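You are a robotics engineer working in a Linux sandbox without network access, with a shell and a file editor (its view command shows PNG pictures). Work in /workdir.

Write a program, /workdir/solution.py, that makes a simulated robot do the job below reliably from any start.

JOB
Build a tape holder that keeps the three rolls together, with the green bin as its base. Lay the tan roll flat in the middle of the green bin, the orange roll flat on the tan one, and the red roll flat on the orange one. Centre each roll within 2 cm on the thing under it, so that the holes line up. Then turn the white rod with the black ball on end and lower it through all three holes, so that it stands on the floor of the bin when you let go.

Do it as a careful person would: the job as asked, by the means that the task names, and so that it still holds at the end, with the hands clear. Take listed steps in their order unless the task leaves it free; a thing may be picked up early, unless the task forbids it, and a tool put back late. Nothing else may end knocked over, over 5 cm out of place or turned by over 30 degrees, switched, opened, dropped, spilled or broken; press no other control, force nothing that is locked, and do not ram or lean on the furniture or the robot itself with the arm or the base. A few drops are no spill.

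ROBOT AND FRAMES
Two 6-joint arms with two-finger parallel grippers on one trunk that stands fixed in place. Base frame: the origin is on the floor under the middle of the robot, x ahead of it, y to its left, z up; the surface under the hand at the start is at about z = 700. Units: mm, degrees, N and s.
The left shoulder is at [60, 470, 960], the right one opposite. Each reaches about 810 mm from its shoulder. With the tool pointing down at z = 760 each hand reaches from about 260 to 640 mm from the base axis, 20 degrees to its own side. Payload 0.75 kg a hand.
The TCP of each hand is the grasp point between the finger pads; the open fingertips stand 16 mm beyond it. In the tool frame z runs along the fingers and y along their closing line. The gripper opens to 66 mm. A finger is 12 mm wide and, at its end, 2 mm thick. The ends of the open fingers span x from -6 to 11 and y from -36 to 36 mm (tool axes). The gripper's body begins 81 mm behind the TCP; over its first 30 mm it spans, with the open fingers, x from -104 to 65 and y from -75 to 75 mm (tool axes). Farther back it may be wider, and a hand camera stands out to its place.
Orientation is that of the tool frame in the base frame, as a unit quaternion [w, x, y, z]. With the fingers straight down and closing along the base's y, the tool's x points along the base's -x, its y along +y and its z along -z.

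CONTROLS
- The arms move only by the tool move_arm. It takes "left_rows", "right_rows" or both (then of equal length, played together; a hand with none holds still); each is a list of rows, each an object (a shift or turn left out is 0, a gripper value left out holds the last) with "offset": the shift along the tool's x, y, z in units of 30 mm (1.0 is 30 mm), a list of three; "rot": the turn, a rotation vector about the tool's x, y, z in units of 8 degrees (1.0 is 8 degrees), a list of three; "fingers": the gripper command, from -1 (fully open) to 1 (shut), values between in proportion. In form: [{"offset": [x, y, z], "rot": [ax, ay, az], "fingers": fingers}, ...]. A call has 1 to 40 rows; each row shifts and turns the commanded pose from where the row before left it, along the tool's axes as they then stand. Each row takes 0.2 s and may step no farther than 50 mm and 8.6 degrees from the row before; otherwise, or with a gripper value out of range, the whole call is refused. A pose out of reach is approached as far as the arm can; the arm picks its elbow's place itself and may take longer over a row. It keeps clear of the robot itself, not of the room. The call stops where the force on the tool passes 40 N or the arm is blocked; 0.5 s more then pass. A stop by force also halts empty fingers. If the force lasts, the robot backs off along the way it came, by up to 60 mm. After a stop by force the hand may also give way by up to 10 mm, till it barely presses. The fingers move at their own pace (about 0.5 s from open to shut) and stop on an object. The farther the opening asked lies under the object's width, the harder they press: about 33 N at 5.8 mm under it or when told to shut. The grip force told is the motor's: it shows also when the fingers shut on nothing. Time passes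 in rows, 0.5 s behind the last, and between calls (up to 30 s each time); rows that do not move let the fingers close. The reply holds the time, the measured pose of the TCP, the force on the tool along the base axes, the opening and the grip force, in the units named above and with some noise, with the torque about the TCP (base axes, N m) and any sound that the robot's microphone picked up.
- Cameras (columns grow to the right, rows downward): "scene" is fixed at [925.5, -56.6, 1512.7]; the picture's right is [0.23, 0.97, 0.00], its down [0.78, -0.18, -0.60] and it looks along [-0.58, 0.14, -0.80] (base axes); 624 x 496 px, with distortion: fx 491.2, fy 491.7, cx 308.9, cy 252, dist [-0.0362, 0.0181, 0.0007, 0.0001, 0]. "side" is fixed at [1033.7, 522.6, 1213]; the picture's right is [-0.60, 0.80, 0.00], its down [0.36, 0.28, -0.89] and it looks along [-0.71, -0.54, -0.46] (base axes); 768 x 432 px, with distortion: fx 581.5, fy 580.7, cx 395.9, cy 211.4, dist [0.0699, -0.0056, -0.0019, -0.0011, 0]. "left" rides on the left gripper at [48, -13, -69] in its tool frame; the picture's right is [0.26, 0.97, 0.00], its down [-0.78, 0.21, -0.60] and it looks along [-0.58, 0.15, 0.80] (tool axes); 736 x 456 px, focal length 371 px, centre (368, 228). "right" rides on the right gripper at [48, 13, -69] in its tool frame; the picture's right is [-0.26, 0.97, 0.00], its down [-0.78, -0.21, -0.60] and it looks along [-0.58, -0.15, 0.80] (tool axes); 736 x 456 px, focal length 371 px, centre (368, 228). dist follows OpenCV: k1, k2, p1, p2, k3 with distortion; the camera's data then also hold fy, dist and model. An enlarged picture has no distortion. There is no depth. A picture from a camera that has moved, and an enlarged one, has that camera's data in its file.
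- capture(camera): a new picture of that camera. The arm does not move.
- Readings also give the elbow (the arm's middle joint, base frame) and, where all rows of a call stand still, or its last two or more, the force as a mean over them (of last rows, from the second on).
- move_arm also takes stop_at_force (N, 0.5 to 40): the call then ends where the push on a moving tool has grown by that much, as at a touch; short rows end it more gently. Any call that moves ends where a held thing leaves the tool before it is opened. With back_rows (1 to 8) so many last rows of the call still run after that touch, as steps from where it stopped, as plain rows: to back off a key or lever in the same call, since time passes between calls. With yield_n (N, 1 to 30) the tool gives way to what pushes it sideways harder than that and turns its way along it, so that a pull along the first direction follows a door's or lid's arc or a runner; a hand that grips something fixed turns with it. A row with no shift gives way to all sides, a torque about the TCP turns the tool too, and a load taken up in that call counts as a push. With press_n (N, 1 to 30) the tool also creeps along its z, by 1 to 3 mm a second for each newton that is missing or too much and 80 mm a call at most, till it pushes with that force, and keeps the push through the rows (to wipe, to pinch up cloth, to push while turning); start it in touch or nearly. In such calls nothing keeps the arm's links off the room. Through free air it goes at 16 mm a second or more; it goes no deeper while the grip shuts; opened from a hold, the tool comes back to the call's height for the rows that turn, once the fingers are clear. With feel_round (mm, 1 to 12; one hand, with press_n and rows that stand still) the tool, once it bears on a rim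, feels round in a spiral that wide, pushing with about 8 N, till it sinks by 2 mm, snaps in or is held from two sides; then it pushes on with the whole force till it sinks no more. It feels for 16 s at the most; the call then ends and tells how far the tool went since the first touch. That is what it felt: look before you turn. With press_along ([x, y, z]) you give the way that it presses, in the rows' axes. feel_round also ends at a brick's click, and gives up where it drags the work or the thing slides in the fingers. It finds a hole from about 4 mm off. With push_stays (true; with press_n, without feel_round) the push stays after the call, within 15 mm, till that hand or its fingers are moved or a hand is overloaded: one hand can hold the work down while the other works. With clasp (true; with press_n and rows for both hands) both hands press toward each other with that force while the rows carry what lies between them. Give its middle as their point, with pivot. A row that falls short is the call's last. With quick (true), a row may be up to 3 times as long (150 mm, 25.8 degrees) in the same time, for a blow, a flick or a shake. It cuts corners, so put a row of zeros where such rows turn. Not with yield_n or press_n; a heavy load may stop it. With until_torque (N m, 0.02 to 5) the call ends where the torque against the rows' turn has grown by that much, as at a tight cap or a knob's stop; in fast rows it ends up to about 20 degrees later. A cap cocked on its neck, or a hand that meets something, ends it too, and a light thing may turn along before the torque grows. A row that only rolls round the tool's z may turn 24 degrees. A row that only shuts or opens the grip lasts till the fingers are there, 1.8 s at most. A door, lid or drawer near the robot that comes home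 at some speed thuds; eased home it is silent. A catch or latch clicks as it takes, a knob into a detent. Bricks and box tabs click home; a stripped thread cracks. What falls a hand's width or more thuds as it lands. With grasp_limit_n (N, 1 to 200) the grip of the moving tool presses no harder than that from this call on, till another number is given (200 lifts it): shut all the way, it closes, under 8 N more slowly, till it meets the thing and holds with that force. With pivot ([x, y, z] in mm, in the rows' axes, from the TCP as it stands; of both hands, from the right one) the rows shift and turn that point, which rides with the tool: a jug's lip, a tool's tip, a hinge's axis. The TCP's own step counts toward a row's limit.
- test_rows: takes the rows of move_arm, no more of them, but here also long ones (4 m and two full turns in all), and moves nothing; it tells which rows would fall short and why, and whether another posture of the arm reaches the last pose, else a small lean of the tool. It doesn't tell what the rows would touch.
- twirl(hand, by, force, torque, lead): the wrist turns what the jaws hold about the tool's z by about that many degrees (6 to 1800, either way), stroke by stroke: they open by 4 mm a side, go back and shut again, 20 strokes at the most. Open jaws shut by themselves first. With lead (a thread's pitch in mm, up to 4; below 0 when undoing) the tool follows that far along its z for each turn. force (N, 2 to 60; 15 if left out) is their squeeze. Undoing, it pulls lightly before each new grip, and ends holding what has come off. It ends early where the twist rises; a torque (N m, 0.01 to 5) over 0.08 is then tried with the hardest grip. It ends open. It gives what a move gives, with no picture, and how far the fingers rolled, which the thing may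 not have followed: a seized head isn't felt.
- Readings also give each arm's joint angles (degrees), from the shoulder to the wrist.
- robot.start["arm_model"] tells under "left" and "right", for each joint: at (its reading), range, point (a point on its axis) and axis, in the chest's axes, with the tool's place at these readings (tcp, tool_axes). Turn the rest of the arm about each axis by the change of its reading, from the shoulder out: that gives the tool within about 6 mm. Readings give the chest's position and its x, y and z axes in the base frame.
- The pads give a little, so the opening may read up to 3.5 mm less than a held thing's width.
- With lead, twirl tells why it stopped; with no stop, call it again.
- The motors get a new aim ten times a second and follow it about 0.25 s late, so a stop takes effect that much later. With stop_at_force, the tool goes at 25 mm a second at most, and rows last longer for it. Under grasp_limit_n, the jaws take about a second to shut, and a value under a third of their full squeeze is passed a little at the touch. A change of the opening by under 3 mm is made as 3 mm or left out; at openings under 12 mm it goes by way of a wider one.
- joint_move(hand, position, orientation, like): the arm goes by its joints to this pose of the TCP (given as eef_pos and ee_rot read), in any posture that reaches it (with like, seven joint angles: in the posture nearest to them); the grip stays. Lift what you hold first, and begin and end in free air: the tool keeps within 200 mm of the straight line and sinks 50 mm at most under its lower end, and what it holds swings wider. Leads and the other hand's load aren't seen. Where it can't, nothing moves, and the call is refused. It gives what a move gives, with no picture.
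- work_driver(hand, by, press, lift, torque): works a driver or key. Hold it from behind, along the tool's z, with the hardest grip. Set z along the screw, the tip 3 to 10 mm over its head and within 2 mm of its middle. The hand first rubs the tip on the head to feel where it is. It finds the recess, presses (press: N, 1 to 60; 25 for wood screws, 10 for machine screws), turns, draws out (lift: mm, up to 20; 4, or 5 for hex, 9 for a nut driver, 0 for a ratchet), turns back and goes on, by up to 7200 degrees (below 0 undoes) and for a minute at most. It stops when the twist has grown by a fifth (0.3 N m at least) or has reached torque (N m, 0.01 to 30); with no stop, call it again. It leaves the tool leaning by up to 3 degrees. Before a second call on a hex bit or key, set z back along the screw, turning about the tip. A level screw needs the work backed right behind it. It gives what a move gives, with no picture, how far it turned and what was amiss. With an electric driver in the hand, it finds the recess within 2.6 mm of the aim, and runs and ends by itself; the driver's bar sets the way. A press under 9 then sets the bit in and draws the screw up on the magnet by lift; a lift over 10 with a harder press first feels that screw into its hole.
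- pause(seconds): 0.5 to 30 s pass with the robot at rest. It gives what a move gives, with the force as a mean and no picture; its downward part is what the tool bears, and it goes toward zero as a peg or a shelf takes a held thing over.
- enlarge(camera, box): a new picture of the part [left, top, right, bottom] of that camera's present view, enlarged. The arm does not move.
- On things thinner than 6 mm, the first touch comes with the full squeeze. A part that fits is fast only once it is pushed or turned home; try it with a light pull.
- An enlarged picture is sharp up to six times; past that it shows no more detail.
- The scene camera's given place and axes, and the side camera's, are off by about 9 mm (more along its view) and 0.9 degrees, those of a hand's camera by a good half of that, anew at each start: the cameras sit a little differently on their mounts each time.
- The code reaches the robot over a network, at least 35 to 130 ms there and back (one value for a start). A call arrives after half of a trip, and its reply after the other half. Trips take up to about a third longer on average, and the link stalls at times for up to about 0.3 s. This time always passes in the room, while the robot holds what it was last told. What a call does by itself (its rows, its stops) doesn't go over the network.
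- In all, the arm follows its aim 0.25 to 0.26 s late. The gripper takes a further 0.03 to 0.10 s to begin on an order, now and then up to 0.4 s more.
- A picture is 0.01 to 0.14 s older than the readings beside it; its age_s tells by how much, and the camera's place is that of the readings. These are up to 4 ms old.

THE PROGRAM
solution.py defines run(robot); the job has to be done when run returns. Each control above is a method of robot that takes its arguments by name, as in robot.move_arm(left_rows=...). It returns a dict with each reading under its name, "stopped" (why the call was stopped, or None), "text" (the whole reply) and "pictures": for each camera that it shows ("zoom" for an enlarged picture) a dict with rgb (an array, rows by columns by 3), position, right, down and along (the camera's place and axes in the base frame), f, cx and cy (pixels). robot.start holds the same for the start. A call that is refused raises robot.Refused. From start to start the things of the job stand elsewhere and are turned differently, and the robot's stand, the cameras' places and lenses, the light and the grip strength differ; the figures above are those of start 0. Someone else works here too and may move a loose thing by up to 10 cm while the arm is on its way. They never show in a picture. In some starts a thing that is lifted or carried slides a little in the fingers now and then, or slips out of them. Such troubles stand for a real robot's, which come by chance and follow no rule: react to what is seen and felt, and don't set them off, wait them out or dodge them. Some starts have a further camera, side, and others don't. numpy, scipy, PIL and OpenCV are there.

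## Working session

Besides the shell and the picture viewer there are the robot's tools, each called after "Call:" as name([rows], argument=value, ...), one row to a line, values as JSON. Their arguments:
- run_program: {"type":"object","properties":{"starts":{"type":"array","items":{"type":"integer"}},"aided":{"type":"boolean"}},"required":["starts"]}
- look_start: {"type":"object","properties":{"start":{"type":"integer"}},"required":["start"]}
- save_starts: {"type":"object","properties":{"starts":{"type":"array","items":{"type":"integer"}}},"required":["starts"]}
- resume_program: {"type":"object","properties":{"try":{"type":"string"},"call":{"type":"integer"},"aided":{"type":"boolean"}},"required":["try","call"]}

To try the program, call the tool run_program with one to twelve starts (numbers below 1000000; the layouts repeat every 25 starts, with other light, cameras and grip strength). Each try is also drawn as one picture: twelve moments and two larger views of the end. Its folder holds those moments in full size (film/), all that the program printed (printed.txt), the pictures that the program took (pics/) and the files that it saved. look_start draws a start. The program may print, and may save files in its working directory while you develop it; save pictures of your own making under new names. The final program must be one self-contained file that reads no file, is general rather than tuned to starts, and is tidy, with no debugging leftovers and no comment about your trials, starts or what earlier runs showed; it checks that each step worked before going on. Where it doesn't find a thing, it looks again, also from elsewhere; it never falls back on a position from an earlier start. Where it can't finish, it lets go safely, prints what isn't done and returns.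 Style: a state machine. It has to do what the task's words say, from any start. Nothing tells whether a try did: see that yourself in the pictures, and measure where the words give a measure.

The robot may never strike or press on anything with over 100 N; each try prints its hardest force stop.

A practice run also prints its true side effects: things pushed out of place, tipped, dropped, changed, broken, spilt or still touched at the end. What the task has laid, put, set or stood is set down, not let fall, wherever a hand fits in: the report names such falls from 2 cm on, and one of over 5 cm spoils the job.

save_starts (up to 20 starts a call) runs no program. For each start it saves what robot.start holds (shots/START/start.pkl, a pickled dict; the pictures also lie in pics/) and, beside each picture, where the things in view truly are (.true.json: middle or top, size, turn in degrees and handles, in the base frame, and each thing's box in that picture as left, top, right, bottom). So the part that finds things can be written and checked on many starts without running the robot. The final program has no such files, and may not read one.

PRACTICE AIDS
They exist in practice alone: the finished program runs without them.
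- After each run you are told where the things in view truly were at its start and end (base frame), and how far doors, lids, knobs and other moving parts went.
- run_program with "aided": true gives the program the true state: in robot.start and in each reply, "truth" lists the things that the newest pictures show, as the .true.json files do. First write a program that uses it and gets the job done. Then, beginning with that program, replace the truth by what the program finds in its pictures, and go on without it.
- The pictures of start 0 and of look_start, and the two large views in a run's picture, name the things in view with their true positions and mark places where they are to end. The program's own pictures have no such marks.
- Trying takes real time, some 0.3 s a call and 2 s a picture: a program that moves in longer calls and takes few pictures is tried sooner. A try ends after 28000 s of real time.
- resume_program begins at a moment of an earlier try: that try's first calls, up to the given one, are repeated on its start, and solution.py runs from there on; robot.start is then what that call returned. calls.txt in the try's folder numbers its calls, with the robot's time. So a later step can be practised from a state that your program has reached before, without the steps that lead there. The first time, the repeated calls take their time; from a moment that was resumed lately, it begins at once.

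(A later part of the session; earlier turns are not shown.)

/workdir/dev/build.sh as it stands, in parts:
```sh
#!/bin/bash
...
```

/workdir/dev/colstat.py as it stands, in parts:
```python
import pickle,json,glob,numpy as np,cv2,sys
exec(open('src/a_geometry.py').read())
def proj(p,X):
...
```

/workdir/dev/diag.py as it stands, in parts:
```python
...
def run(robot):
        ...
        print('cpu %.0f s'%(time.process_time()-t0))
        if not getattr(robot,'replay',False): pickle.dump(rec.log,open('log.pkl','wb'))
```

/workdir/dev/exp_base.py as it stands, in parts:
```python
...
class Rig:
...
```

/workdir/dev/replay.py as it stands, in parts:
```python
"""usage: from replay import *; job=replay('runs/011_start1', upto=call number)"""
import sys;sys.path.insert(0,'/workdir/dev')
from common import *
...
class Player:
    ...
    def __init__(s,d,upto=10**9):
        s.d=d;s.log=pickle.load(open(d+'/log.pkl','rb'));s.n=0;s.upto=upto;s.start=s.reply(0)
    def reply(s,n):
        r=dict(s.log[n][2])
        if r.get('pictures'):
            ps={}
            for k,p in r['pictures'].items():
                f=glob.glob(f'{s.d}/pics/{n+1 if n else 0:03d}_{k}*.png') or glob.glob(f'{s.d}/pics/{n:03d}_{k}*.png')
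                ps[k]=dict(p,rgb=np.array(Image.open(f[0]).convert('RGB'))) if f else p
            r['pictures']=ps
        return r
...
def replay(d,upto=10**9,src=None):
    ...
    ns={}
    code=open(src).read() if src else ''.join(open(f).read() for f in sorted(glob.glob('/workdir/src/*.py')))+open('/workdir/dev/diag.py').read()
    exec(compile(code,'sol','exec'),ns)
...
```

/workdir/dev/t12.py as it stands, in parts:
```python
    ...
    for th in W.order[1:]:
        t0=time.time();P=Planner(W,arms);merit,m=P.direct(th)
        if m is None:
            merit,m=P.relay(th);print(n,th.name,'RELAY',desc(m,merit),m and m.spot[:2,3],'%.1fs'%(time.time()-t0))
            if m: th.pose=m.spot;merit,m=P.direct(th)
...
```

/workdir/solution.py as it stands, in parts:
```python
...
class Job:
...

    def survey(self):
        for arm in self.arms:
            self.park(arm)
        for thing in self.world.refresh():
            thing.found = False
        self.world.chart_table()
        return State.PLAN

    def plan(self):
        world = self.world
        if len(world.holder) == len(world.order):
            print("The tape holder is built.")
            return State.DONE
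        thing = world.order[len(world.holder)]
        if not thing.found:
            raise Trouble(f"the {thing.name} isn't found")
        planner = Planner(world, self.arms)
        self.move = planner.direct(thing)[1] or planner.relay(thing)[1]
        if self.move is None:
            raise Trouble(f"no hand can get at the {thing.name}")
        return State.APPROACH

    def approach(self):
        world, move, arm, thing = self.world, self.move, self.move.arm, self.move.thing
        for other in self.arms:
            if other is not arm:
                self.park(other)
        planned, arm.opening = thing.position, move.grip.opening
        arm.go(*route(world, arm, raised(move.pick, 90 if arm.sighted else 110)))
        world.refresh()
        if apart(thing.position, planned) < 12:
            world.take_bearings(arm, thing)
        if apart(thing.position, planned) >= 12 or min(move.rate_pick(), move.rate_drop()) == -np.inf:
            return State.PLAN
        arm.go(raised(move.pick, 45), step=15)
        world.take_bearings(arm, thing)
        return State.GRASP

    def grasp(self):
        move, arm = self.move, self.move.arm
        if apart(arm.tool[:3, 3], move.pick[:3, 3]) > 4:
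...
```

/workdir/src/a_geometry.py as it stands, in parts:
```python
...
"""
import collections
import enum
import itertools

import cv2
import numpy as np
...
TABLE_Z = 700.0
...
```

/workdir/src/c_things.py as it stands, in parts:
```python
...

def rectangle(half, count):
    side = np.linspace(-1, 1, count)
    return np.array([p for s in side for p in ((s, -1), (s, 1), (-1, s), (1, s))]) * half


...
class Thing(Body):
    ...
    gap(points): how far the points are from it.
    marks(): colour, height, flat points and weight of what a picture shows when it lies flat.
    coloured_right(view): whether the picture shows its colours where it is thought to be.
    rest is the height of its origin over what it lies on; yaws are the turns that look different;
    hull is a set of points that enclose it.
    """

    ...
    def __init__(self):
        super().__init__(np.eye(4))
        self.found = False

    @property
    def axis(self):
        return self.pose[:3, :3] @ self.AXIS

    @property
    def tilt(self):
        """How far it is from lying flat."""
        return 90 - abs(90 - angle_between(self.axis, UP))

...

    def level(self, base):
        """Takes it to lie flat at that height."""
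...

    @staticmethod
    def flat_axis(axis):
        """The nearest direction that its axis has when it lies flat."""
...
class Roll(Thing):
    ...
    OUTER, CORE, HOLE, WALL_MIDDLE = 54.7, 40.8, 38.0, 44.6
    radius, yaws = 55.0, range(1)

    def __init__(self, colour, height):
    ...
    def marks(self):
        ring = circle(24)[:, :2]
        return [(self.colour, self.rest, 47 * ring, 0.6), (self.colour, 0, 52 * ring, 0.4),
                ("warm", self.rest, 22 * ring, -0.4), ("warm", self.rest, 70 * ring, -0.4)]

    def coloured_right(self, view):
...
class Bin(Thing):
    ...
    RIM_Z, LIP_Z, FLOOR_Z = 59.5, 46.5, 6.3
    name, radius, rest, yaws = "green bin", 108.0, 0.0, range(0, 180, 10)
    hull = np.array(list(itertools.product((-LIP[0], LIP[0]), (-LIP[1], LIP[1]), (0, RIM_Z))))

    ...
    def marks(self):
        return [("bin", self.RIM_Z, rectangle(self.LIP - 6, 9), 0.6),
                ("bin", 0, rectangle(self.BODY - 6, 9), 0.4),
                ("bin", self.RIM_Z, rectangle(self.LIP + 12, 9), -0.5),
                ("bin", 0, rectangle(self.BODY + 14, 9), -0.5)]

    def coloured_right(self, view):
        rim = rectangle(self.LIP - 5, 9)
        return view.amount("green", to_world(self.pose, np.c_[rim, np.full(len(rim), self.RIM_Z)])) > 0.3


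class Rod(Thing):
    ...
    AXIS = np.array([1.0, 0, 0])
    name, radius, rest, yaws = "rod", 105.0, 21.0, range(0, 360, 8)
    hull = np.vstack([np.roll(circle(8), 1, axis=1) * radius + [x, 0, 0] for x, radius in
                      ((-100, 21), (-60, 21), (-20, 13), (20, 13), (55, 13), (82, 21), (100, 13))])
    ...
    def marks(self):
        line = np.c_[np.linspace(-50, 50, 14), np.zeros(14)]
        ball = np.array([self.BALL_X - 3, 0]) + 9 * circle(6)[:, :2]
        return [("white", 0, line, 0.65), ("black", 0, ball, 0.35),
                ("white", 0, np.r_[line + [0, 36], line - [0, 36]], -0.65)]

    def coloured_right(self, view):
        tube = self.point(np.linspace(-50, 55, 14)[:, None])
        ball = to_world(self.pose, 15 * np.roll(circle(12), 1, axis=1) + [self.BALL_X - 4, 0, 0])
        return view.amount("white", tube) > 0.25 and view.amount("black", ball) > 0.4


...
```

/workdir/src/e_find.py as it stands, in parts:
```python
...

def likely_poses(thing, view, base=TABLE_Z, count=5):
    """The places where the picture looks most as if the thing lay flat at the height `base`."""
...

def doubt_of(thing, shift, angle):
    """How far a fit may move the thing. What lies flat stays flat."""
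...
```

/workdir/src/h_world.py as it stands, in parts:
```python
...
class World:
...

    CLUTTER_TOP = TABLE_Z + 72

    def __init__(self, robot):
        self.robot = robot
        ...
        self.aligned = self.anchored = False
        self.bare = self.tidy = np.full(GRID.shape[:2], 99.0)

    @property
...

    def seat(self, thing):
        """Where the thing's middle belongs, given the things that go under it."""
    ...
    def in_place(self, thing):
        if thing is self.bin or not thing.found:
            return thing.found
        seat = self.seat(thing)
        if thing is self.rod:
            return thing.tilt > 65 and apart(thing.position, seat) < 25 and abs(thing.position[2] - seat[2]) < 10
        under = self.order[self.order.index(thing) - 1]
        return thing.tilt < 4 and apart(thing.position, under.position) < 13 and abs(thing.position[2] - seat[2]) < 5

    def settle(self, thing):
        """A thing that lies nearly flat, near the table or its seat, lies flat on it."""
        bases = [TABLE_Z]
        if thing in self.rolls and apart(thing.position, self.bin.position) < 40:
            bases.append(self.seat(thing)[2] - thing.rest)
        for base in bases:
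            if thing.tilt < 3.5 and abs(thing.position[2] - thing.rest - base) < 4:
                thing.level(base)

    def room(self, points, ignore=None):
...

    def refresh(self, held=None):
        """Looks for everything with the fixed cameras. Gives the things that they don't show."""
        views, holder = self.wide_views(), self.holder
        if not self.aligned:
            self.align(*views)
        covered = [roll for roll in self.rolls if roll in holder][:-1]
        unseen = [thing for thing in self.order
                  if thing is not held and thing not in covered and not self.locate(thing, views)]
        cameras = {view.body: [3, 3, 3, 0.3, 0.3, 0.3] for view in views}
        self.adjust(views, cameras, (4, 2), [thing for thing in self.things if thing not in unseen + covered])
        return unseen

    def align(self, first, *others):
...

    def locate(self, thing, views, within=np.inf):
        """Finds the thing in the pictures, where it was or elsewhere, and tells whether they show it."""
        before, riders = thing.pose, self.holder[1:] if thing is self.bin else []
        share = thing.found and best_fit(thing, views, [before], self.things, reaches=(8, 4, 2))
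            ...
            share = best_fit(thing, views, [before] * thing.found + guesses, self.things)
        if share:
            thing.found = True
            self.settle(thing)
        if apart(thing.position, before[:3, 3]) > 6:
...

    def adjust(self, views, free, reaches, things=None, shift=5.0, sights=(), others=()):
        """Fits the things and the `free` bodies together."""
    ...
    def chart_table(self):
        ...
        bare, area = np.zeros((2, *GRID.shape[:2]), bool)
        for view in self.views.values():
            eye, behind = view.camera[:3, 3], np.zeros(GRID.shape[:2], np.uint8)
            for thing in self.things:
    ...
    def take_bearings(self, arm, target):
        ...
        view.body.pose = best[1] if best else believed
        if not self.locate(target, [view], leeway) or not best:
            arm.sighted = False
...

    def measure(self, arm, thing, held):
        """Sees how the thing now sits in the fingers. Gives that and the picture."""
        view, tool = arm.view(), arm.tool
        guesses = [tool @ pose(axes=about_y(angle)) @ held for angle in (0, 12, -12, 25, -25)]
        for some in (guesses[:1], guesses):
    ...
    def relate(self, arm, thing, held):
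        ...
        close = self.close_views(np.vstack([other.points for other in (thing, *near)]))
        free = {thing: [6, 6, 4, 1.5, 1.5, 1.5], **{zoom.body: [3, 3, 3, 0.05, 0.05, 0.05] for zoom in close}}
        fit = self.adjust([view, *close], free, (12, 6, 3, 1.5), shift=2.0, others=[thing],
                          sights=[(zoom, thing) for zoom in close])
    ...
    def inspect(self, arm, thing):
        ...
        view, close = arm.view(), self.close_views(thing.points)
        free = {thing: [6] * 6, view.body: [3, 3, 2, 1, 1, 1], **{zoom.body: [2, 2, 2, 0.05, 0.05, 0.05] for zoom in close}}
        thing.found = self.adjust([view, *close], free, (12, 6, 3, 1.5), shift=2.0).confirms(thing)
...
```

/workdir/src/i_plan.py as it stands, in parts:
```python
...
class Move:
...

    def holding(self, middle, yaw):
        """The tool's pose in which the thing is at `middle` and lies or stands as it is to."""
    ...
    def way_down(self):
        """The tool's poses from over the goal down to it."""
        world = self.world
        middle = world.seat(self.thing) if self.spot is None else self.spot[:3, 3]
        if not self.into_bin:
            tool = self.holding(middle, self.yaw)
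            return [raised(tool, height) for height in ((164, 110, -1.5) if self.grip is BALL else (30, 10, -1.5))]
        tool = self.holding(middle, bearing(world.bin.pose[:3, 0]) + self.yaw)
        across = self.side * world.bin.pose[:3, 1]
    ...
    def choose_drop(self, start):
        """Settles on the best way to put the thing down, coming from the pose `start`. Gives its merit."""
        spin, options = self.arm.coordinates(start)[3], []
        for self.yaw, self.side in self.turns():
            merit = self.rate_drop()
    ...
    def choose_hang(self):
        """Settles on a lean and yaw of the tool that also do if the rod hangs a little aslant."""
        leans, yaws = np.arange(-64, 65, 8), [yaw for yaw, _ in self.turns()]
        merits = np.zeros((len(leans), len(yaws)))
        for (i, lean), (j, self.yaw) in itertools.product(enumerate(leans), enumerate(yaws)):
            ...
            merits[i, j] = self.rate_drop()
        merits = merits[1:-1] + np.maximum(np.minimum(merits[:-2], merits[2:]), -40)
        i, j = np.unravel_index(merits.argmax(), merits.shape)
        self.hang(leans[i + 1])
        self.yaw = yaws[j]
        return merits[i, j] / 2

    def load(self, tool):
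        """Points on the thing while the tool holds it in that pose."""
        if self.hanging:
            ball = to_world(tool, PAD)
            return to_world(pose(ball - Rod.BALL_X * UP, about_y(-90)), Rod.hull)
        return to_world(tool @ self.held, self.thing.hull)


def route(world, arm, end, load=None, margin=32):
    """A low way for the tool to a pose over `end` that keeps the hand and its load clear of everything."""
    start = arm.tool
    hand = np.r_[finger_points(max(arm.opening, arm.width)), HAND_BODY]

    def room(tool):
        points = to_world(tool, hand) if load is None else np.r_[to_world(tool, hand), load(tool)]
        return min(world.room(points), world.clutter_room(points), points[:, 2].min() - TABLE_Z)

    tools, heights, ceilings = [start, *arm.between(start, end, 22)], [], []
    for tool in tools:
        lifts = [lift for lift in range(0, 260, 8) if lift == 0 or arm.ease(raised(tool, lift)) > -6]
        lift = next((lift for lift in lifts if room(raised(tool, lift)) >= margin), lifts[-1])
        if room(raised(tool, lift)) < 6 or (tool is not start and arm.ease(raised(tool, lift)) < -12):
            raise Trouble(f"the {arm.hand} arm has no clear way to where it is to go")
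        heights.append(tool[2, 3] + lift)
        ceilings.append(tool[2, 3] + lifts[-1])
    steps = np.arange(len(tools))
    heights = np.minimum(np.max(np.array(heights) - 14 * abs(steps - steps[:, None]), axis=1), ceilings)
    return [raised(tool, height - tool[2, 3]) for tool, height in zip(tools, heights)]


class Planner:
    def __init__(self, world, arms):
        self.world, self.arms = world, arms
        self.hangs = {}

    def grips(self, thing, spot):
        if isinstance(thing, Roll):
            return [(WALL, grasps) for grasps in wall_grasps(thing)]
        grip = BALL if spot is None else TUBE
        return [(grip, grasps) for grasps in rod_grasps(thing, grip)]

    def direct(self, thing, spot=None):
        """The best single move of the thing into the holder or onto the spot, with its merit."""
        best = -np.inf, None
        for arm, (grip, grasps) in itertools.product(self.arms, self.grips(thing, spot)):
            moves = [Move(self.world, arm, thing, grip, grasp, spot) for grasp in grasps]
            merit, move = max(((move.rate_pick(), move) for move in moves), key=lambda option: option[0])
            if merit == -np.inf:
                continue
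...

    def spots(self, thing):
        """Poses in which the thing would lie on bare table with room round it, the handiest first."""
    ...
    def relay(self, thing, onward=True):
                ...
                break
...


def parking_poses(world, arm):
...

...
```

```bash
cd /workdir && python3 - <<'E'
def sub(p,*pairs):
    s=open(p).read()
    for a,b in pairs:
        assert s.count(a)==1,(p,a,s.count(a))
        s=s.replace(a,b)
    open(p,'w').write(s)

sub('src/a_geometry.py',("import collections\nimport enum\n","import collections\nimport contextlib\nimport enum\nimport functools\n"))

sub('src/c_things.py',
('''def rectangle(half, count):
    side = np.linspace(-1, 1, count)
    return np.array([p for s in side for p in ((s, -1), (s, 1), (-1, s), (1, s))]) * half
''','''def rectangle(half, z):
    unit_square = [p for s in np.linspace(-1, 1, 9) for p in ((s, -1, 1), (s, 1, 1), (-1, s, 1), (1, s, 1))]
    return np.array(unit_square) * [*half, z]
'''),
('''    marks(): colour, height, flat points and weight of what a picture shows when it lies flat.
    coloured_right(view): whether the picture shows its colours where it is thought to be.
    rest is the height of its origin over what it lies on; yaws are the turns that look different;
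    hull is a set of points that enclose it.
''','''    marks(): colours, with points where a picture shows them (weight over 0) or doesn't.
    coloured_right(view): whether the picture shows its colours where it is thought to be.
    rest is the height of its origin over what it lies on; yaws are the turns that look different
    when it lies flat; tilts are those it may have after a fall; hull is points that enclose it.
'''),
('''        self.found = False

    @property
    def axis''','''        self.found = self.laid = False

    @property
    def axis'''),
("    radius, yaws = 55.0, range(1)\n","    radius, yaws, tilts = 55.0, range(1), (14, 28, 55, 90)\n"),
('''        ring = circle(24)[:, :2]
        return [(self.colour, self.rest, 47 * ring, 0.6), (self.colour, 0, 52 * ring, 0.4),
                ("warm", self.rest, 22 * ring, -0.4), ("warm", self.rest, 70 * ring, -0.4)]
''','''        ring, top = circle(24), self.rest * UP
        return [(self.colour, 47 * ring + top, 0.6), (self.colour, 52 * ring, 0.4),
                ("warm", 22 * ring + top, -0.4), ("warm", 70 * ring + top, -0.4)]
'''),
('''    name, radius, rest, yaws = "green bin", 108.0, 0.0, range(0, 180, 10)
''','''    name, radius, rest, yaws, tilts = "green bin", 108.0, 0.0, range(0, 180, 10), ()
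'''),
('''        return [("bin", self.RIM_Z, rectangle(self.LIP - 6, 9), 0.6),
                ("bin", 0, rectangle(self.BODY - 6, 9), 0.4),
                ("bin", self.RIM_Z, rectangle(self.LIP + 12, 9), -0.5),
                ("bin", 0, rectangle(self.BODY + 14, 9), -0.5)]
''','''        return [("bin", rectangle(self.LIP - 6, self.RIM_Z), 0.6), ("bin", rectangle(self.BODY - 6, 0), 0.4),
                ("bin", rectangle(self.LIP + 12, self.RIM_Z), -0.5), ("bin", rectangle(self.BODY + 14, 0), -0.5)]
'''),
('''        rim = rectangle(self.LIP - 5, 9)
        return view.amount("green", to_world(self.pose, np.c_[rim, np.full(len(rim), self.RIM_Z)])) > 0.3
''','''        return view.amount("green", to_world(self.pose, rectangle(self.LIP - 5, self.RIM_Z))) > 0.3
'''),
('''    name, radius, rest, yaws = "rod", 105.0, 21.0, range(0, 360, 8)
''','''    name, radius, rest, yaws, tilts = "rod", 105.0, 21.0, range(0, 360, 8), (-30, -15, 15, 30, 50, 70, 90)
'''),
('''        line = np.c_[np.linspace(-50, 50, 14), np.zeros(14)]
        ball = np.array([self.BALL_X - 3, 0]) + 9 * circle(6)[:, :2]
        return [("white", 0, line, 0.65), ("black", 0, ball, 0.35),
                ("white", 0, np.r_[line + [0, 36], line - [0, 36]], -0.65)]
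''','''        line = np.linspace(-50, 50, 14)[:, None] * self.AXIS
        return [("white", line, 0.65), ("black", (self.BALL_X - 3) * self.AXIS + 9 * circle(6), 0.35),
                ("white", np.r_[line + [0, 36, 0], line - [0, 36, 0]], -0.65)]
'''),
('''        tube = self.point(np.linspace(-50, 55, 14)[:, None])
''','''        tube = np.split(self.point(np.linspace(-50, 58, 18)[:, None]), 3)
'''),
('''        return view.amount("white", tube) > 0.25 and view.amount("black", ball) > 0.4
''','''        return max(view.amount("white", part) for part in tube) > 0.35 and view.amount("black", ball) > 0.4
'''))

s=open('src/e_find.py').read()
a=s.index('def likely_poses');b=s.index('def doubt_of')
s=s[:a]+'''def likely_poses(thing, view, base=TABLE_Z, count=5, askew=False):
    """The poses in which the picture looks most as if the thing lay, flat or askew, at the height `base`."""
    if askew:
        attitudes = [about_z(yaw) @ about_y(-tilt) for yaw in range(0, 360, 15) for tilt in thing.tilts]
    else:
        attitudes = [about_z(yaw) for yaw in thing.yaws]
    area = table_area(view)
    area = cv2.erode(area, np.ones((19, 19))) if isinstance(thing, Bin) else cv2.dilate(area, np.ones((25, 25)))
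    border, (rows, columns), peaks = 36, area.shape, []

    @functools.cache
    def layer(colour, level):
        return np.pad(from_above(view, colour, base + 6 * level), border)

    for axes in attitudes:
        height = -(thing.hull @ axes[2]).min()
        score = np.zeros(area.shape, np.float32)
        for colour, points, weight in thing.marks():
            for i, j, level in np.round((points @ axes.T + height * UP) / [CELL, CELL, 6]).astype(int):
                score += weight / len(points) * layer(colour, level)[border + i:, border + j:][:rows, :columns]
        score *= area
        for _ in range(count):
            i, j = np.unravel_index(score.argmax(), score.shape)
            peaks.append((score[i, j], pose([*GRID[i, j], base + height], axes)))
            cv2.circle(score, (int(j), int(i)), 6, 0, cv2.FILLED)
    poses = []
    peaks.sort(key=lambda peak: -peak[0])
    for score, guess in peaks:
        if len(poses) < count and score > max(0.15, 0.5 * peaks[0][0]) and all(
                apart(guess[:3, 3], p[:3, 3]) > 25 or np.linalg.norm(difference(guess, p)[3:]) > 25 for p in poses):
            poses.append(guess)
    return poses


'''+s[b:]
open('src/e_find.py','w').write(s)

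sub('src/h_world.py',
('''        self.bare = self.tidy = np.full(GRID.shape[:2], 99.0)
''','''        self.surveyed = list(self.views.values())
        self.bare = self.tidy = np.full(GRID.shape[:2], 99.0)
'''),
('''    def seat(self, thing):''','''    @property
    def wanted(self):
        """The first thing that isn't in its place yet, if any."""
        return next((thing for thing in self.order if not self.in_place(thing)), None)

    def seat(self, thing):'''),
('''        if thing is self.bin or not thing.found:
            return thing.found
        seat = self.seat(thing)
''','''        """Whether the thing is seen where it belongs, and was set down there rather than dropped."""
        if thing is self.bin or not thing.found:
            return thing.found
        if not thing.laid:
            return False
        seat = self.seat(thing)
'''),
('''        return thing.tilt < 4 and apart(thing.position, under.position) < 13 and abs(thing.position[2] - seat[2]) < 5

    def settle(self, thing):
        """A thing that lies nearly flat, near the table or its seat, lies flat on it."""
        bases = [TABLE_Z]
        if thing in self.rolls and apart(thing.position, self.bin.position) < 40:
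            bases.append(self.seat(thing)[2] - thing.rest)
        for base in bases:
            if thing.tilt < 3.5 and abs(thing.position[2] - thing.rest - base) < 4:
                thing.level(base)
''','''        return apart(thing.position, under.position) < 14 and thing.lies_on(seat[2] - thing.rest)

    def blocker(self, thing):
        """A later thing that has come to lie in the holder or on this thing, if any."""
        for other in self.order[:self.order.index(thing):-1]:
            if other.found and other.position[2] > TABLE_Z + other.rest + 5:
                if apart(other.position, self.bin.position) < 110 or thing.distance(other.points).min() < 12:
                    return other
        return None

    def settle(self, thing):
        """A thing that seems to lie flat on the table or on its seat is taken to do so exactly."""
        bases = [TABLE_Z]
        if thing in self.rolls and apart(thing.position, self.bin.position) < 40:
            bases.append(self.seat(thing)[2] - thing.rest)
        for base in bases:
            if thing.lies_on(base):
                thing.level(base)
'''),
('''    @staticmethod
    def lookup''','''    def clearance(self, points):
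        return min(self.room(points), self.clutter_room(points), points[:, 2].min() - TABLE_Z)

    @staticmethod
    def lookup'''),
('''    def refresh(self, held=None):
        """Looks for everything with the fixed cameras. Gives the things that they don't show."""
        views, holder = self.wide_views(), self.holder
        if not self.aligned:
            self.align(*views)
        covered = [roll for roll in self.rolls if roll in holder][:-1]
        unseen = [thing for thing in self.order
                  if thing is not held and thing not in covered and not self.locate(thing, views)]
        cameras = {view.body: [3, 3, 3, 0.3, 0.3, 0.3] for view in views}
        self.adjust(views, cameras, (4, 2), [thing for thing in self.things if thing not in unseen + covered])
        return unseen
''','''    def survey(self):
        """Takes a thorough look at everything; the arms are out of the way."""
        count = len(self.order) + 1
        while len(self.holder) < count:  # A thing that has left the holder has uncovered another.
            count = len(self.holder)
            for thing in self.refresh(self.check_holder(), thorough=True):
                thing.found = False
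        self.surveyed = list(self.views.values())
        self.chart_table()

    def check_holder(self):
        """Looks closely at the holder, also for a next thing that is missing. Gives what is seen on it."""
        holder, wanted = self.holder, self.wanted
        missing = wanted is not None and not wanted.found and wanted is not self.bin
        if len(holder) + missing < 2:
            return []
        close = self.close_views(np.r_[self.bin.points, self.bin.points + 60 * (len(holder) - 1) * UP])
        fit = self.adjust(close, {zoom.body: self.ZOOM_DOUBT for zoom in close}, (6, 3, 1.5), holder, shift=2.0)
        seen = [thing for thing in holder[1:] if fit.confirms(thing)]
        if missing:
            seat, shifts = self.seat(wanted), [np.zeros(3), *(20 * circle(6))]
            if wanted is self.rod:
                guesses = [pose(seat + s / 2, turn_onto(Rod.AXIS, 2 * Rod.HALF * UP + s)) for s in shifts]
            else:
                guesses = [pose(seat + s) for s in shifts]
            wanted.found = best_fit(wanted, close, guesses, self.things, [15, 15, 5, 8, 8, 8]) > 0.6
            self.settle(wanted)
            seen += [wanted] * wanted.found
        return seen

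    def refresh(self, skipped=(), thorough=False):
        """Looks for the things with the fixed cameras. Gives those that they don't show."""
        views, holder = self.wide_views(), self.holder
        if not self.aligned:
            self.align(*views)
        skipped = [*skipped, *[roll for roll in self.rolls if roll in holder][:-1]]
        unseen = [thing for thing in self.order if thing not in skipped and not self.locate(thing, views, thorough)]
        cameras = {view.body: [3, 3, 3, 0.3, 0.3, 0.3] for view in views}
        self.adjust(views, cameras, (4, 2), [thing for thing in self.things if thing not in unseen + skipped])
        return unseen
'''),
('''    CLUTTER_TOP = TABLE_Z + 72
''','''    CLUTTER_TOP = TABLE_Z + 72
    ZOOM_DOUBT = (3, 3, 3, 0.05, 0.05, 0.05)
'''),
('''    def locate(self, thing, views, within=np.inf):
        """Finds the thing in the pictures, where it was or elsewhere, and tells whether they show it."""
''','''    def locate(self, thing, views, thorough=False, within=np.inf):
        """Finds the thing in the pictures, where it was or elsewhere, and tells whether they show it."""
'''),
('''        if share:
            thing.found = True
''','''        if thorough and thing.tilts and share < 0.62:
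            share = self.locate_askew(thing, views, share)
        if share:
            thing.found = True
'''),
('''    def adjust(self''','''    def locate_askew(self, thing, views, share):
        """Tries the poses that a fall may leave a thing in, and keeps one that beats the share clearly."""
        flat, guesses = thing.pose, [thing.pose] * (share > 0)
        for view, height, askew in itertools.product(views, (0, 55, 110), (False, True)):
            guesses += likely_poses(thing, view, TABLE_Z + height, 4 if askew else 1, askew)
        better = best_fit(thing, views, guesses, self.things, [30, 30, 30, 20, 20, 20])
        if better > max(share + 0.12, 0.4) and thing.points[:, 2].min() > TABLE_Z - 25:
            return better
        thing.pose = flat
        return share

    def adjust(self'''),
('''        for view in self.views.values():
            eye, behind''','''        for view in self.surveyed:
            eye, behind'''),
("self.locate(target, [view], leeway)","self.locate(target, [view], within=leeway)"),
('''    def measure(self''','''    def look_for(self, thing, arm):
        """Looks for the thing with the fixed cameras and then with the hand's. Tells whether it is found."""
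        if self.locate(thing, self.wide_views(), thorough=True):
            return True
        view = arm.view()
        Fit([(view, other) for other in self.things], {view.body: [8, 8, 8, 4, 4, 4]}, (30, 15, 8, 4), self.things)
        return self.locate(thing, [view], thorough=True)

    def measure(self'''),
("for angle in (0, 12, -12, 25, -25)]","for angle in (0, 12, -12, 25, -25, 45, -45)]"),
("**{zoom.body: [3, 3, 3, 0.05, 0.05, 0.05] for zoom in close}}\n        fit","**{zoom.body: self.ZOOM_DOUBT for zoom in close}}\n        fit"),
("**{zoom.body: [2, 2, 2, 0.05, 0.05, 0.05] for zoom in close}}","**{zoom.body: self.ZOOM_DOUBT for zoom in close}}"),
)
s=open('src/h_world.py').read()
if not s.endswith('\n'): open('src/h_world.py','w').write(s+'\n')

sub('src/c_things.py',
('''    def level(self, base):''','''    def lies_on(self, base):
        """Whether no part of its underside is more than a little off that height."""
        return abs(self.position[2] - self.rest - base) + self.radius * np.sin(np.radians(self.tilt)) < 3.6

    def level(self, base):'''))

sub('src/i_plan.py',
('''    @property
    def support(self):''','''    @property
    def holds(self):
        return self.grip.least < self.arm.width < self.grip.most

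    @property
    def support(self):'''),
('''    def holding(self, middle, yaw):''','''    @property
    def goal(self):
        """Where the thing's middle is to end."""
        if self.spot is None:
            return self.world.seat(self.thing)
        return np.r_[self.spot[:2, 3], TABLE_Z + (Rod.HALF if self.grip is BALL else self.thing.rest)]

    def holding(self, middle, yaw):'''),
('''        world = self.world
        middle = world.seat(self.thing) if self.spot is None else self.spot[:3, 3]
        if not self.into_bin:
            tool = self.holding(middle, self.yaw)
            return [raised(tool, height) for height in ((164, 110, -1.5) if self.grip is BALL else (30, 10, -1.5))]
''','''        world, middle = self.world, self.goal
        if not self.into_bin:
            tool = self.holding(middle, self.yaw)
            heights = (164, 110, -3.5) if self.grip is BALL and self.spot is None else (30, 10, -1.5)
            return [raised(tool, height) for height in heights]
'''),
('''        spin, options = self.arm.coordinates(start)[3], []
''','''        if self.hanging:
            return self.choose_hang()
        spin, options = self.arm.coordinates(start)[3], []
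'''),
('''        """Settles on a lean and yaw of the tool that also do if the rod hangs a little aslant."""
        leans, yaws = np.arange(-64, 65, 8), [yaw for yaw, _ in self.turns()]
''','''        """Settles on a lean and yaw of the tool that also do if the rod lags behind the lean."""
        leans, yaws = np.arange(-72, 73, 8), [yaw for yaw, _ in self.turns()]
'''),
('''        merits = merits[1:-1] + np.maximum(np.minimum(merits[:-2], merits[2:]), -40)
        i, j = np.unravel_index(merits.argmax(), merits.shape)
        self.hang(leans[i + 1])
        self.yaw = yaws[j]
        return merits[i, j] / 2
''','''        steps = np.arange(len(leans))
        lagging = sum(np.maximum(merits[steps - lag * np.sign(leans + 1)], -40) for lag in (1, 2))
        merits = (merits + lagging) / 3
        i, j = np.unravel_index(merits.argmax(), merits.shape)
        self.hang(leans[i])
        self.yaw = yaws[j]
        return merits[i, j]
'''),
)
s=open('src/i_plan.py').read()
a=s.index('def route(');b=s.index('    def spots(self')
s=s[:a]+'''def route(world, arm, end, load=None, margin=32):
    """A low way for the tool to a pose over `end` that keeps the hand and its load clear of everything."""
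    start = arm.tool
    hand = np.r_[finger_points(max(arm.opening, arm.width)), HAND_BODY]

    def room(tool):
        return world.clearance(to_world(tool, hand) if load is None else np.r_[to_world(tool, hand), load(tool)])

    def height_range(tool):
        lifts = [lift for lift in range(0, 260, 8) if lift == 0 or arm.ease(raised(tool, lift)) > -6]
        lift = next((lift for lift in lifts if room(raised(tool, lift)) >= margin), lifts[-1])
        passable = room(raised(tool, lift)) > 6 and (tool is start or arm.ease(raised(tool, lift)) > -12)
        return tool[2, 3] + np.array([lift, lifts[-1]]) if passable else np.full(2, np.nan)

    middle = (arm.coordinates(start) + arm.coordinates(end)) / 2
    for bulge in (0, -60, 60, -130):
        via = arm.pose_at(middle + bulge * np.eye(7)[0])
        tools = [start, *arm.between(start, via, 22), *arm.between(via, end, 22)]
        floors, ceilings = np.array([height_range(tool) for tool in tools]).T
        if np.isfinite(floors).all():
            steps = np.arange(len(tools))
            heights = np.minimum(np.max(floors - 14 * abs(steps - steps[:, None]), axis=1), ceilings)
            return [raised(tool, height - tool[2, 3]) for tool, height in zip(tools, heights)]
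    raise Trouble(f"the {arm.hand} arm has no clear way to where it is to go")


class Planner:
    """Chooses moves. It shuns the tool's poses in `failed`, from which earlier moves went wrong."""

    def __init__(self, world, arms, failed):
        self.world, self.arms, self.failed = world, arms, failed
        self.hangs = {}

    @staticmethod
    def grips(thing, spot):
        if isinstance(thing, Roll):
            return [(WALL, grasps) for grasps in wall_grasps(thing)]
        grip = TUBE if spot is not None and thing.tilt < 45 else BALL
        return [(grip, grasps) for grasps in rod_grasps(thing, grip)]

    def rate_pick(self, move):
        alike = sum(np.linalg.norm(difference(move.pick, tool)) < 30 for tool in self.failed)
        return move.rate_pick() - 20 * alike

    def direct(self, thing, spot=None):
        """The best single move of the thing into the holder or onto the spot, with its merit."""
        best = -np.inf, None
        for arm, (grip, grasps) in itertools.product(self.arms, self.grips(thing, spot)):
            moves = [Move(self.world, arm, thing, grip, grasp, spot) for grasp in grasps]
            merit, move = max(((self.rate_pick(move), move) for move in moves), key=lambda option: option[0])
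            if merit == -np.inf:
                continue
            if grip is BALL:  # How the rod is put down doesn't depend on how its ball was taken.
                key = arm, *move.goal
                if key not in self.hangs:
                    self.hangs[key] = move.choose_hang(), move.held, move.yaw
                more, move.held, move.yaw = self.hangs[key]
            else:
                more = move.choose_drop(move.pick)
            if merit + more > best[0]:
                best = merit + more, move
        return best

'''+s[b:]
s=s.replace('''        return max(options, key=lambda option: option[0], default=(-np.inf, None))
''','''        return max(options, key=lambda option: option[0], default=(-np.inf, None))[1]

    def divert(self, move):
        """Gives a move that is under way a spot on the table as its goal, and tells whether there is one."""
        for move.spot in self.spots(move.thing):
            if move.choose_drop(move.arm.tool) > -np.inf:
                return True
        return False
''')
s=s.rstrip('\n')+'''


def lookouts(arm):
    """Poses from which the hand's camera takes in the table."""
    inward = -np.sign(arm.chain.shoulder[1])
    return [arm.pose_at([300, inward * swing, 20, 0, 0, 0, 0]) for swing in (20, 55)]
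'''
open('src/i_plan.py','w').write(s)
E
cat > src/j_job.py <<'E'

# ---------------------------------------------------------------- the job

class State(enum.Enum):
    SURVEY = "park the arms and find the things"
    SEARCH = "look for a missing thing from elsewhere"
    PLAN = "choose the next move"
    APPROACH = "bring the open hand over the thing"
    GRASP = "take hold of it"
    LIFT = "lift it; the rod turns on end"
    CARRY = "bring it over its goal"
    ALIGN = "line it up with its goal"
    LOWER = "set it down"
    RELEASE = "let go and look at it"
    RECOVER = "see what is still in the hand after a trouble"
    SET_ASIDE = "make for the table instead, to take the thing anew"
    SINK = "lower the thing onto whatever is under it"
    WITHDRAW = "open the hand and draw it back"
    GIVE_UP = "let go safely and tell what isn't done"
    DONE = "stop"


class Job:
    MOST_TROUBLES, MOST_STEPS = 24, 320
    # A roll has ten flats. How much thicker its wall is in the fingers, by the angle from a flat.
    FLAT_WIDTH, OFF_FLAT, THICKER = 15.7, (0, 2, 4, 8, 13, 18), (0, 0.15, 0.55, 1.8, 2.8, 3.1)

    def __init__(self, robot):
        self.world, self.troubles = World(robot), (Trouble, robot.Refused)
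        self.arms = [Arm(robot, hand) for hand in HANDS]
        self.parking = {arm: parking_pose(self.world, arm) for arm in self.arms}
        self.move, self.holding, self.failed = None, False, []

    def run(self):
        state, count = State.SURVEY, 0
        for step in itertools.count():
            if count > self.MOST_TROUBLES or step > self.MOST_STEPS:
                state = State.GIVE_UP
            try:
                state = getattr(self, state.name.lower())()
            except self.troubles as trouble:
                print(f"Trouble in {state.name}: {trouble}")
                state, count = State.RECOVER, count + 1
            if state is State.DONE:
                return

    def park(self, arm):
        if arm.miss(self.parking[arm]) > 40:
            arm.opening = arm.OPEN
            arm.go(*route(self.world, arm, self.parking[arm]))

    def survey(self):
        self.move = None
        for arm in self.arms:
            self.park(arm)
        self.world.survey()
        if self.world.wanted is None:
            print("The tape holder is built.")
            return State.DONE
        return State.PLAN

    def search(self):
        thing = self.world.wanted
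        for arm in self.arms:
            for lookout in lookouts(arm):
                arm.go(*route(self.world, arm, lookout))
                if self.world.look_for(thing, arm):
                    return State.PLAN
            self.park(arm)
        raise Trouble(f"the {thing.name} isn't found")

    def plan(self):
        thing, planner = self.world.wanted, Planner(self.world, self.arms, self.failed)
        if thing is None:
            return State.SURVEY
        if not thing.found:
            return State.SEARCH
        blocker = self.world.blocker(thing)
        if blocker:
            self.move = planner.relay(blocker, onward=False)
        elif thing.name in INTO_THE_BIN and thing.tilt > 7:  # Its flats can be felt only if it lies flat.
            self.move = planner.relay(thing)
        else:
            self.move = planner.direct(thing)[1] or planner.relay(thing)
        if self.move is None:
            raise Trouble(f"no hand can get at the {(blocker or thing).name}")
        return State.APPROACH

    def approach(self):
        world, move, arm, thing = self.world, self.move, self.move.arm, self.move.thing
        for other in self.arms:
            if other is not arm:
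                self.park(other)
        planned, arm.opening = thing.position, move.grip.opening
        arm.go(*route(world, arm, raised(move.pick, 90 if arm.sighted else 110)))
        world.refresh()
        if apart(thing.position, planned) > 12:
            return State.PLAN
        world.take_bearings(arm, thing)
        if min(move.rate_pick(), move.rate_drop()) == -np.inf or apart(thing.position, planned) > 25:
            return State.PLAN
        arm.go(raised(move.pick, 45), step=15)
        world.take_bearings(arm, thing)
        return State.GRASP

    def grasp(self):
        move, arm = self.move, self.move.arm
        if apart(arm.tool[:3, 3], move.pick[:3, 3]) > 4:
            arm.settle(raised(move.pick, 45), 3)
        arm.go(move.pick, step=10)
        self.world.take_bearings(arm, move.thing)
        if not arm.settle(move.pick, 2.0) and arm.miss(move.pick) > 5:
            raise Trouble(f"the fingers don't get round the {move.thing.name}")
        self.close()
        if move.into_bin:
            self.find_flat()
        return State.LIFT

    def close(self):
        self.move.arm.grip(0, self.move.grip.force)
        self.check_grip()

    def check_grip(self):
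        if not self.move.holds:
            raise Trouble(f"the fingers don't hold the {self.move.thing.name}")

    def find_flat(self):
        """Shifts the grip round the ring to where the wall is thinnest in the fingers."""
        move, arm = self.move, self.move.arm
        first, angle, widths = move.grasp, 0.0, {}
        while True:
            widths[angle] = arm.width - self.FLAT_WIDTH
            flats = angle + np.arange(-18, 18, 0.5)
            errors = np.array([width - np.interp(abs(wrap(at - flats, 36)), self.OFF_FLAT, self.THICKER)
                               for at, width in widths.items()])
            flat = flats[np.argmin(np.sum(errors ** 2, axis=0) + 1e-4 * abs(flats))]
            if abs(flat - angle) < 3 or len(widths) > 4:
                return
            angle, move.grasp = flat, pose(axes=about_z(flat)) @ first
            arm.grip(arm.width + 16)
            arm.go(move.pick, step=8)
            arm.settle(move.pick, 2.5)
            self.close()

    def lift(self):
        move, way = self.move, self.move.way_up()
        move.thing.found = move.thing.laid = False
        self.holding = True
        if not move.hanging:
            move.held = inverse(move.grasp)
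        move.arm.go(*way, step=12)
        self.check_load()
        return State.CARRY

    def check_load(self):
        move = self.move
        self.check_grip()
        if not move.hanging:
            move.held = self.world.measure(move.arm, move.thing, move.held)[0]

    def carry(self):
        world, move, arm = self.world, self.move, self.move.arm
        if move.choose_drop(arm.tool) == -np.inf:
            raise Trouble(f"the {move.thing.name} can't be put down as it is held")
        hover = move.way_down()[0]
        arm.go(*route(world, arm, hover, move.load))
        self.check_grip()
        world.refresh([move.thing])
        if move.spot is None and world.wanted is not move.thing:
            print(f"The {world.wanted.name} is out of place.")
            return State.SET_ASIDE
        return State.ALIGN if apart(move.way_down()[0][:3, 3], hover[:3, 3]) < 15 else State.CARRY

    def observe(self):
        move = self.move
        self.check_grip()
        move.held = self.world.relate(move.arm, move.thing, move.held)

    def align(self):
        move, arm = self.move, self.move.arm
        if move.hanging:
            move.hanging = False
            arm.grip(0)
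        for _ in range(5):
            self.observe()
            if move.rate_drop() == -np.inf:
                return State.CARRY
            hover = move.way_down()[0]
            error = difference(hover, arm.tool)
            if np.hypot(*error[:2]) < 6 and -14 < error[2] < 4 and np.linalg.norm(error[3:]) < 2.5:
                return State.LOWER
            arm.go(raised(hover, max(-error[2], 0) / 2), hover, step=10)
        raise Trouble(f"the {move.thing.name} can't be lined up")

    def lower(self):
        move, thing = self.move, self.move.thing
        way = move.way_down()
        self.descend(way[1:-1])
        aim = way[-2] @ move.held
        if thing.position[2] < aim[2, 3] + 8 and angle_between(thing.axis, aim[:3, :3] @ thing.AXIS) < 6:
            for _ in range(2):
                self.descend(move.way_down()[-1:])
                if move.is_down:
                    return State.RELEASE
        raise Trouble(f"the {thing.name} doesn't go down")

    def descend(self, way):
        arm = self.move.arm
        arm.go(*way, step=6)
        if arm.tool[2, 3] > way[-1][2, 3] + 2.5:
            arm.go(way[-1])
        self.observe()

    def release(self):
        move, arm = self.move, self.move.arm
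        self.holding = False
        move.thing.found = move.thing.laid = True
        arm.grip(arm.width + (11 if move.into_bin else 18))
        arm.go(raised(arm.tool, 55), step=10)
        self.world.inspect(arm, move.thing)
        return State.SURVEY

    def recover(self):
        move = self.move
        if move is None:
            return State.SURVEY
        move.setbacks += 1
        if not self.holding:
            self.failed.append(move.pick)
            return State.WITHDRAW if move.setbacks < 4 else State.SURVEY
        if move.setbacks > 6:
            return State.SINK
        move.hanging = move.grip is BALL
        move.arm.grip(0, move.grip.force)
        if not move.holds:
            self.holding = False
            return State.WITHDRAW
        self.check_load()
        return State.CARRY if move.setbacks < 3 else State.SET_ASIDE

    def set_aside(self):
        self.move.thing.pose = self.move.arm.tool @ self.move.held
        return State.CARRY if Planner(self.world, self.arms, self.failed).divert(self.move) else State.SINK

    def sink(self):
        move, tool = self.move, self.move.arm.tool
        self.holding, move.setbacks = False, 0
        while self.world.room(move.load(tool)) > 0 and move.load(tool)[:, 2].min() > TABLE_Z:
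            tool = raised(tool, -2)
        move.arm.go(tool, step=8)
        return State.WITHDRAW

    def withdraw(self):
        arm = self.move.arm
        arm.grip(max(arm.opening, arm.width + 14, self.move.grip.most + 8))
        arm.go(raised(arm.tool, 50), step=10)
        return State.SURVEY

    def give_up(self):
        steps = [self.sink] * self.holding + [self.withdraw] * (self.move is not None)
        for step in steps + [functools.partial(self.park, arm) for arm in self.arms]:
            with contextlib.suppress(*self.troubles):
                step()
        rest = self.world.order[len(self.world.holder):]
        print("Not in place:", ", ".join(thing.name for thing in rest) or "nothing")
        return State.DONE


def run(robot):
    Job(robot).run()
E
python3 - <<'E'
def sub(p,*pairs):
    s=open(p).read()
    for a,b in pairs:
        assert s.count(a)==1,(p,a,s.count(a))
        s=s.replace(a,b)
    open(p,'w').write(s)
import os;os.chdir('/workdir')
sub('src/i_plan.py',
('''def parking_poses(world, arm):
    """Poses near the shoulder, first those in which the arm hides least of the table."""''','''def parking_pose(world, arm):
    """A pose near the shoulder in which the arm hides little of the table."""'''),
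('''    return sorted((arm.pose_at([270, outward * swing, 40, 0, 0, 0, 0])
                   for swing in (-5, 20, 45, 70)), key=hiding)''','''    return min((arm.pose_at([270, outward * swing, 40, 0, 0, 0, 0]) for swing in (-5, 20, 45, 70)), key=hiding)'''),
('''    def holding(self, middle, yaw):''','''    @property
    def is_down(self):
        if self.grip is WALL:
            return self.thing.lies_on(self.goal[2] - self.thing.rest)
        return self.thing.position[2] < self.goal[2] + 2.5

    def holding(self, middle, yaw):'''))
sub('dev/diag.py',("if not getattr(robot,'replay',False):","if getattr(robot,'replay',None) is not True:"))
sub('dev/t12.py',("P=Planner(W,arms)","P=Planner(W,arms,[])"),("merit,m=P.relay(th)","merit=0;m=P.relay(th)"))
sub('dev/replay.py',('''                f=glob.glob(f'{s.d}/pics/{n+1 if n else 0:03d}_{k}*.png') or glob.glob(f'{s.d}/pics/{n:03d}_{k}*.png')
                ps[k]=dict(p,rgb=np.array(Image.open(f[0]).convert('RGB'))) if f else p
''','''                f=s.files.get((n,k))
                ps[k]=dict(p,rgb=np.array(Image.open(f).convert('RGB'))) if f else p
'''),
('''s.n=0;s.upto=upto;s.start=s.reply(0)''','''s.n=0;s.upto=upto
        fs=sorted(glob.glob(d+'/pics/*.png'),key=lambda f:int(os.path.basename(f).split('_')[0]))
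        s.files={(0,os.path.basename(f)[4:-4]):f for f in fs if os.path.basename(f).startswith('000_')}
        rest=[f for f in fs if not os.path.basename(f).startswith('000_')]
        calls=[(n,next(iter(l[2]['pictures']))) for n,l in enumerate(s.log) if l[0] in('capture','enlarge') and isinstance(l[2],dict)]
        assert len(calls)==len(rest),(len(calls),len(rest))
        s.files.update(zip(calls,rest));s.start=s.reply(0)'''))
E
cat dev/t11.py; dev/build.sh
```

```text
import sys;sys.path.insert(0,'/workdir/dev')
from common import *
class Fake:
    def __init__(s,n,side=True):
        s.start=pickle.load(open(f'shots/{n}/start.pkl','rb'));TT=[]
        if not side: s.start['pictures'].pop('side',None)
        for f in glob.glob(f'shots/{n}/pics/*.true.json'): TT+=json.load(open(f))['things']
        s.T=true_things(TT)
    def capture(s,camera): return s.start
def rigid(A,B):
    a,b=A-A.mean(0),B-B.mean(0);ang=np.arctan2(np.sum(a[:,0]*b[:,1]-a[:,1]*b[:,0]),np.sum(a*b));R=about_z(np.degrees(ang))[:2,:2]
    return B.mean(0)-A.mean(0),np.degrees(ang),b-a@R.T
if __name__=='__main__':
  ims=[]
  for n in range(33):
    for side in (True,False):
        r=Fake(n,side);t0=time.time();W=World(r);un=W.refresh();W.chart_table()
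        ks=[(k,t) for k,t in zip(('bin','tan','orange','red','rod'),W.order) if t.found and k in r.T]
        sh,an,res=rigid(np.array([r.T[k].position[:2] for k,t in ks]),np.array([t.position[:2] for k,t in ks]))
        print(n,side,'unseen',[t.name for t in un],'shift',sh,'%.2f'%an,'res',np.linalg.norm(res,axis=1),'yaw',[round(wrap(bearing(t.pose[:3,0])-r.T[k].t['yaw']-an,180 if k=='bin' else 360),1) for k,t in ks if k in('bin','rod')],'%.1fs'%(time.time()-t0))
        if n<12:
            im=np.dstack([np.clip(W.bare*5,0,255),np.clip(W.bare*5,0,255),255*(W.tidy==0)]).astype(np.uint8);ims.append(im)
  mont(ims,4,'dev/a.png',scale=1)
1829 solution.py
```

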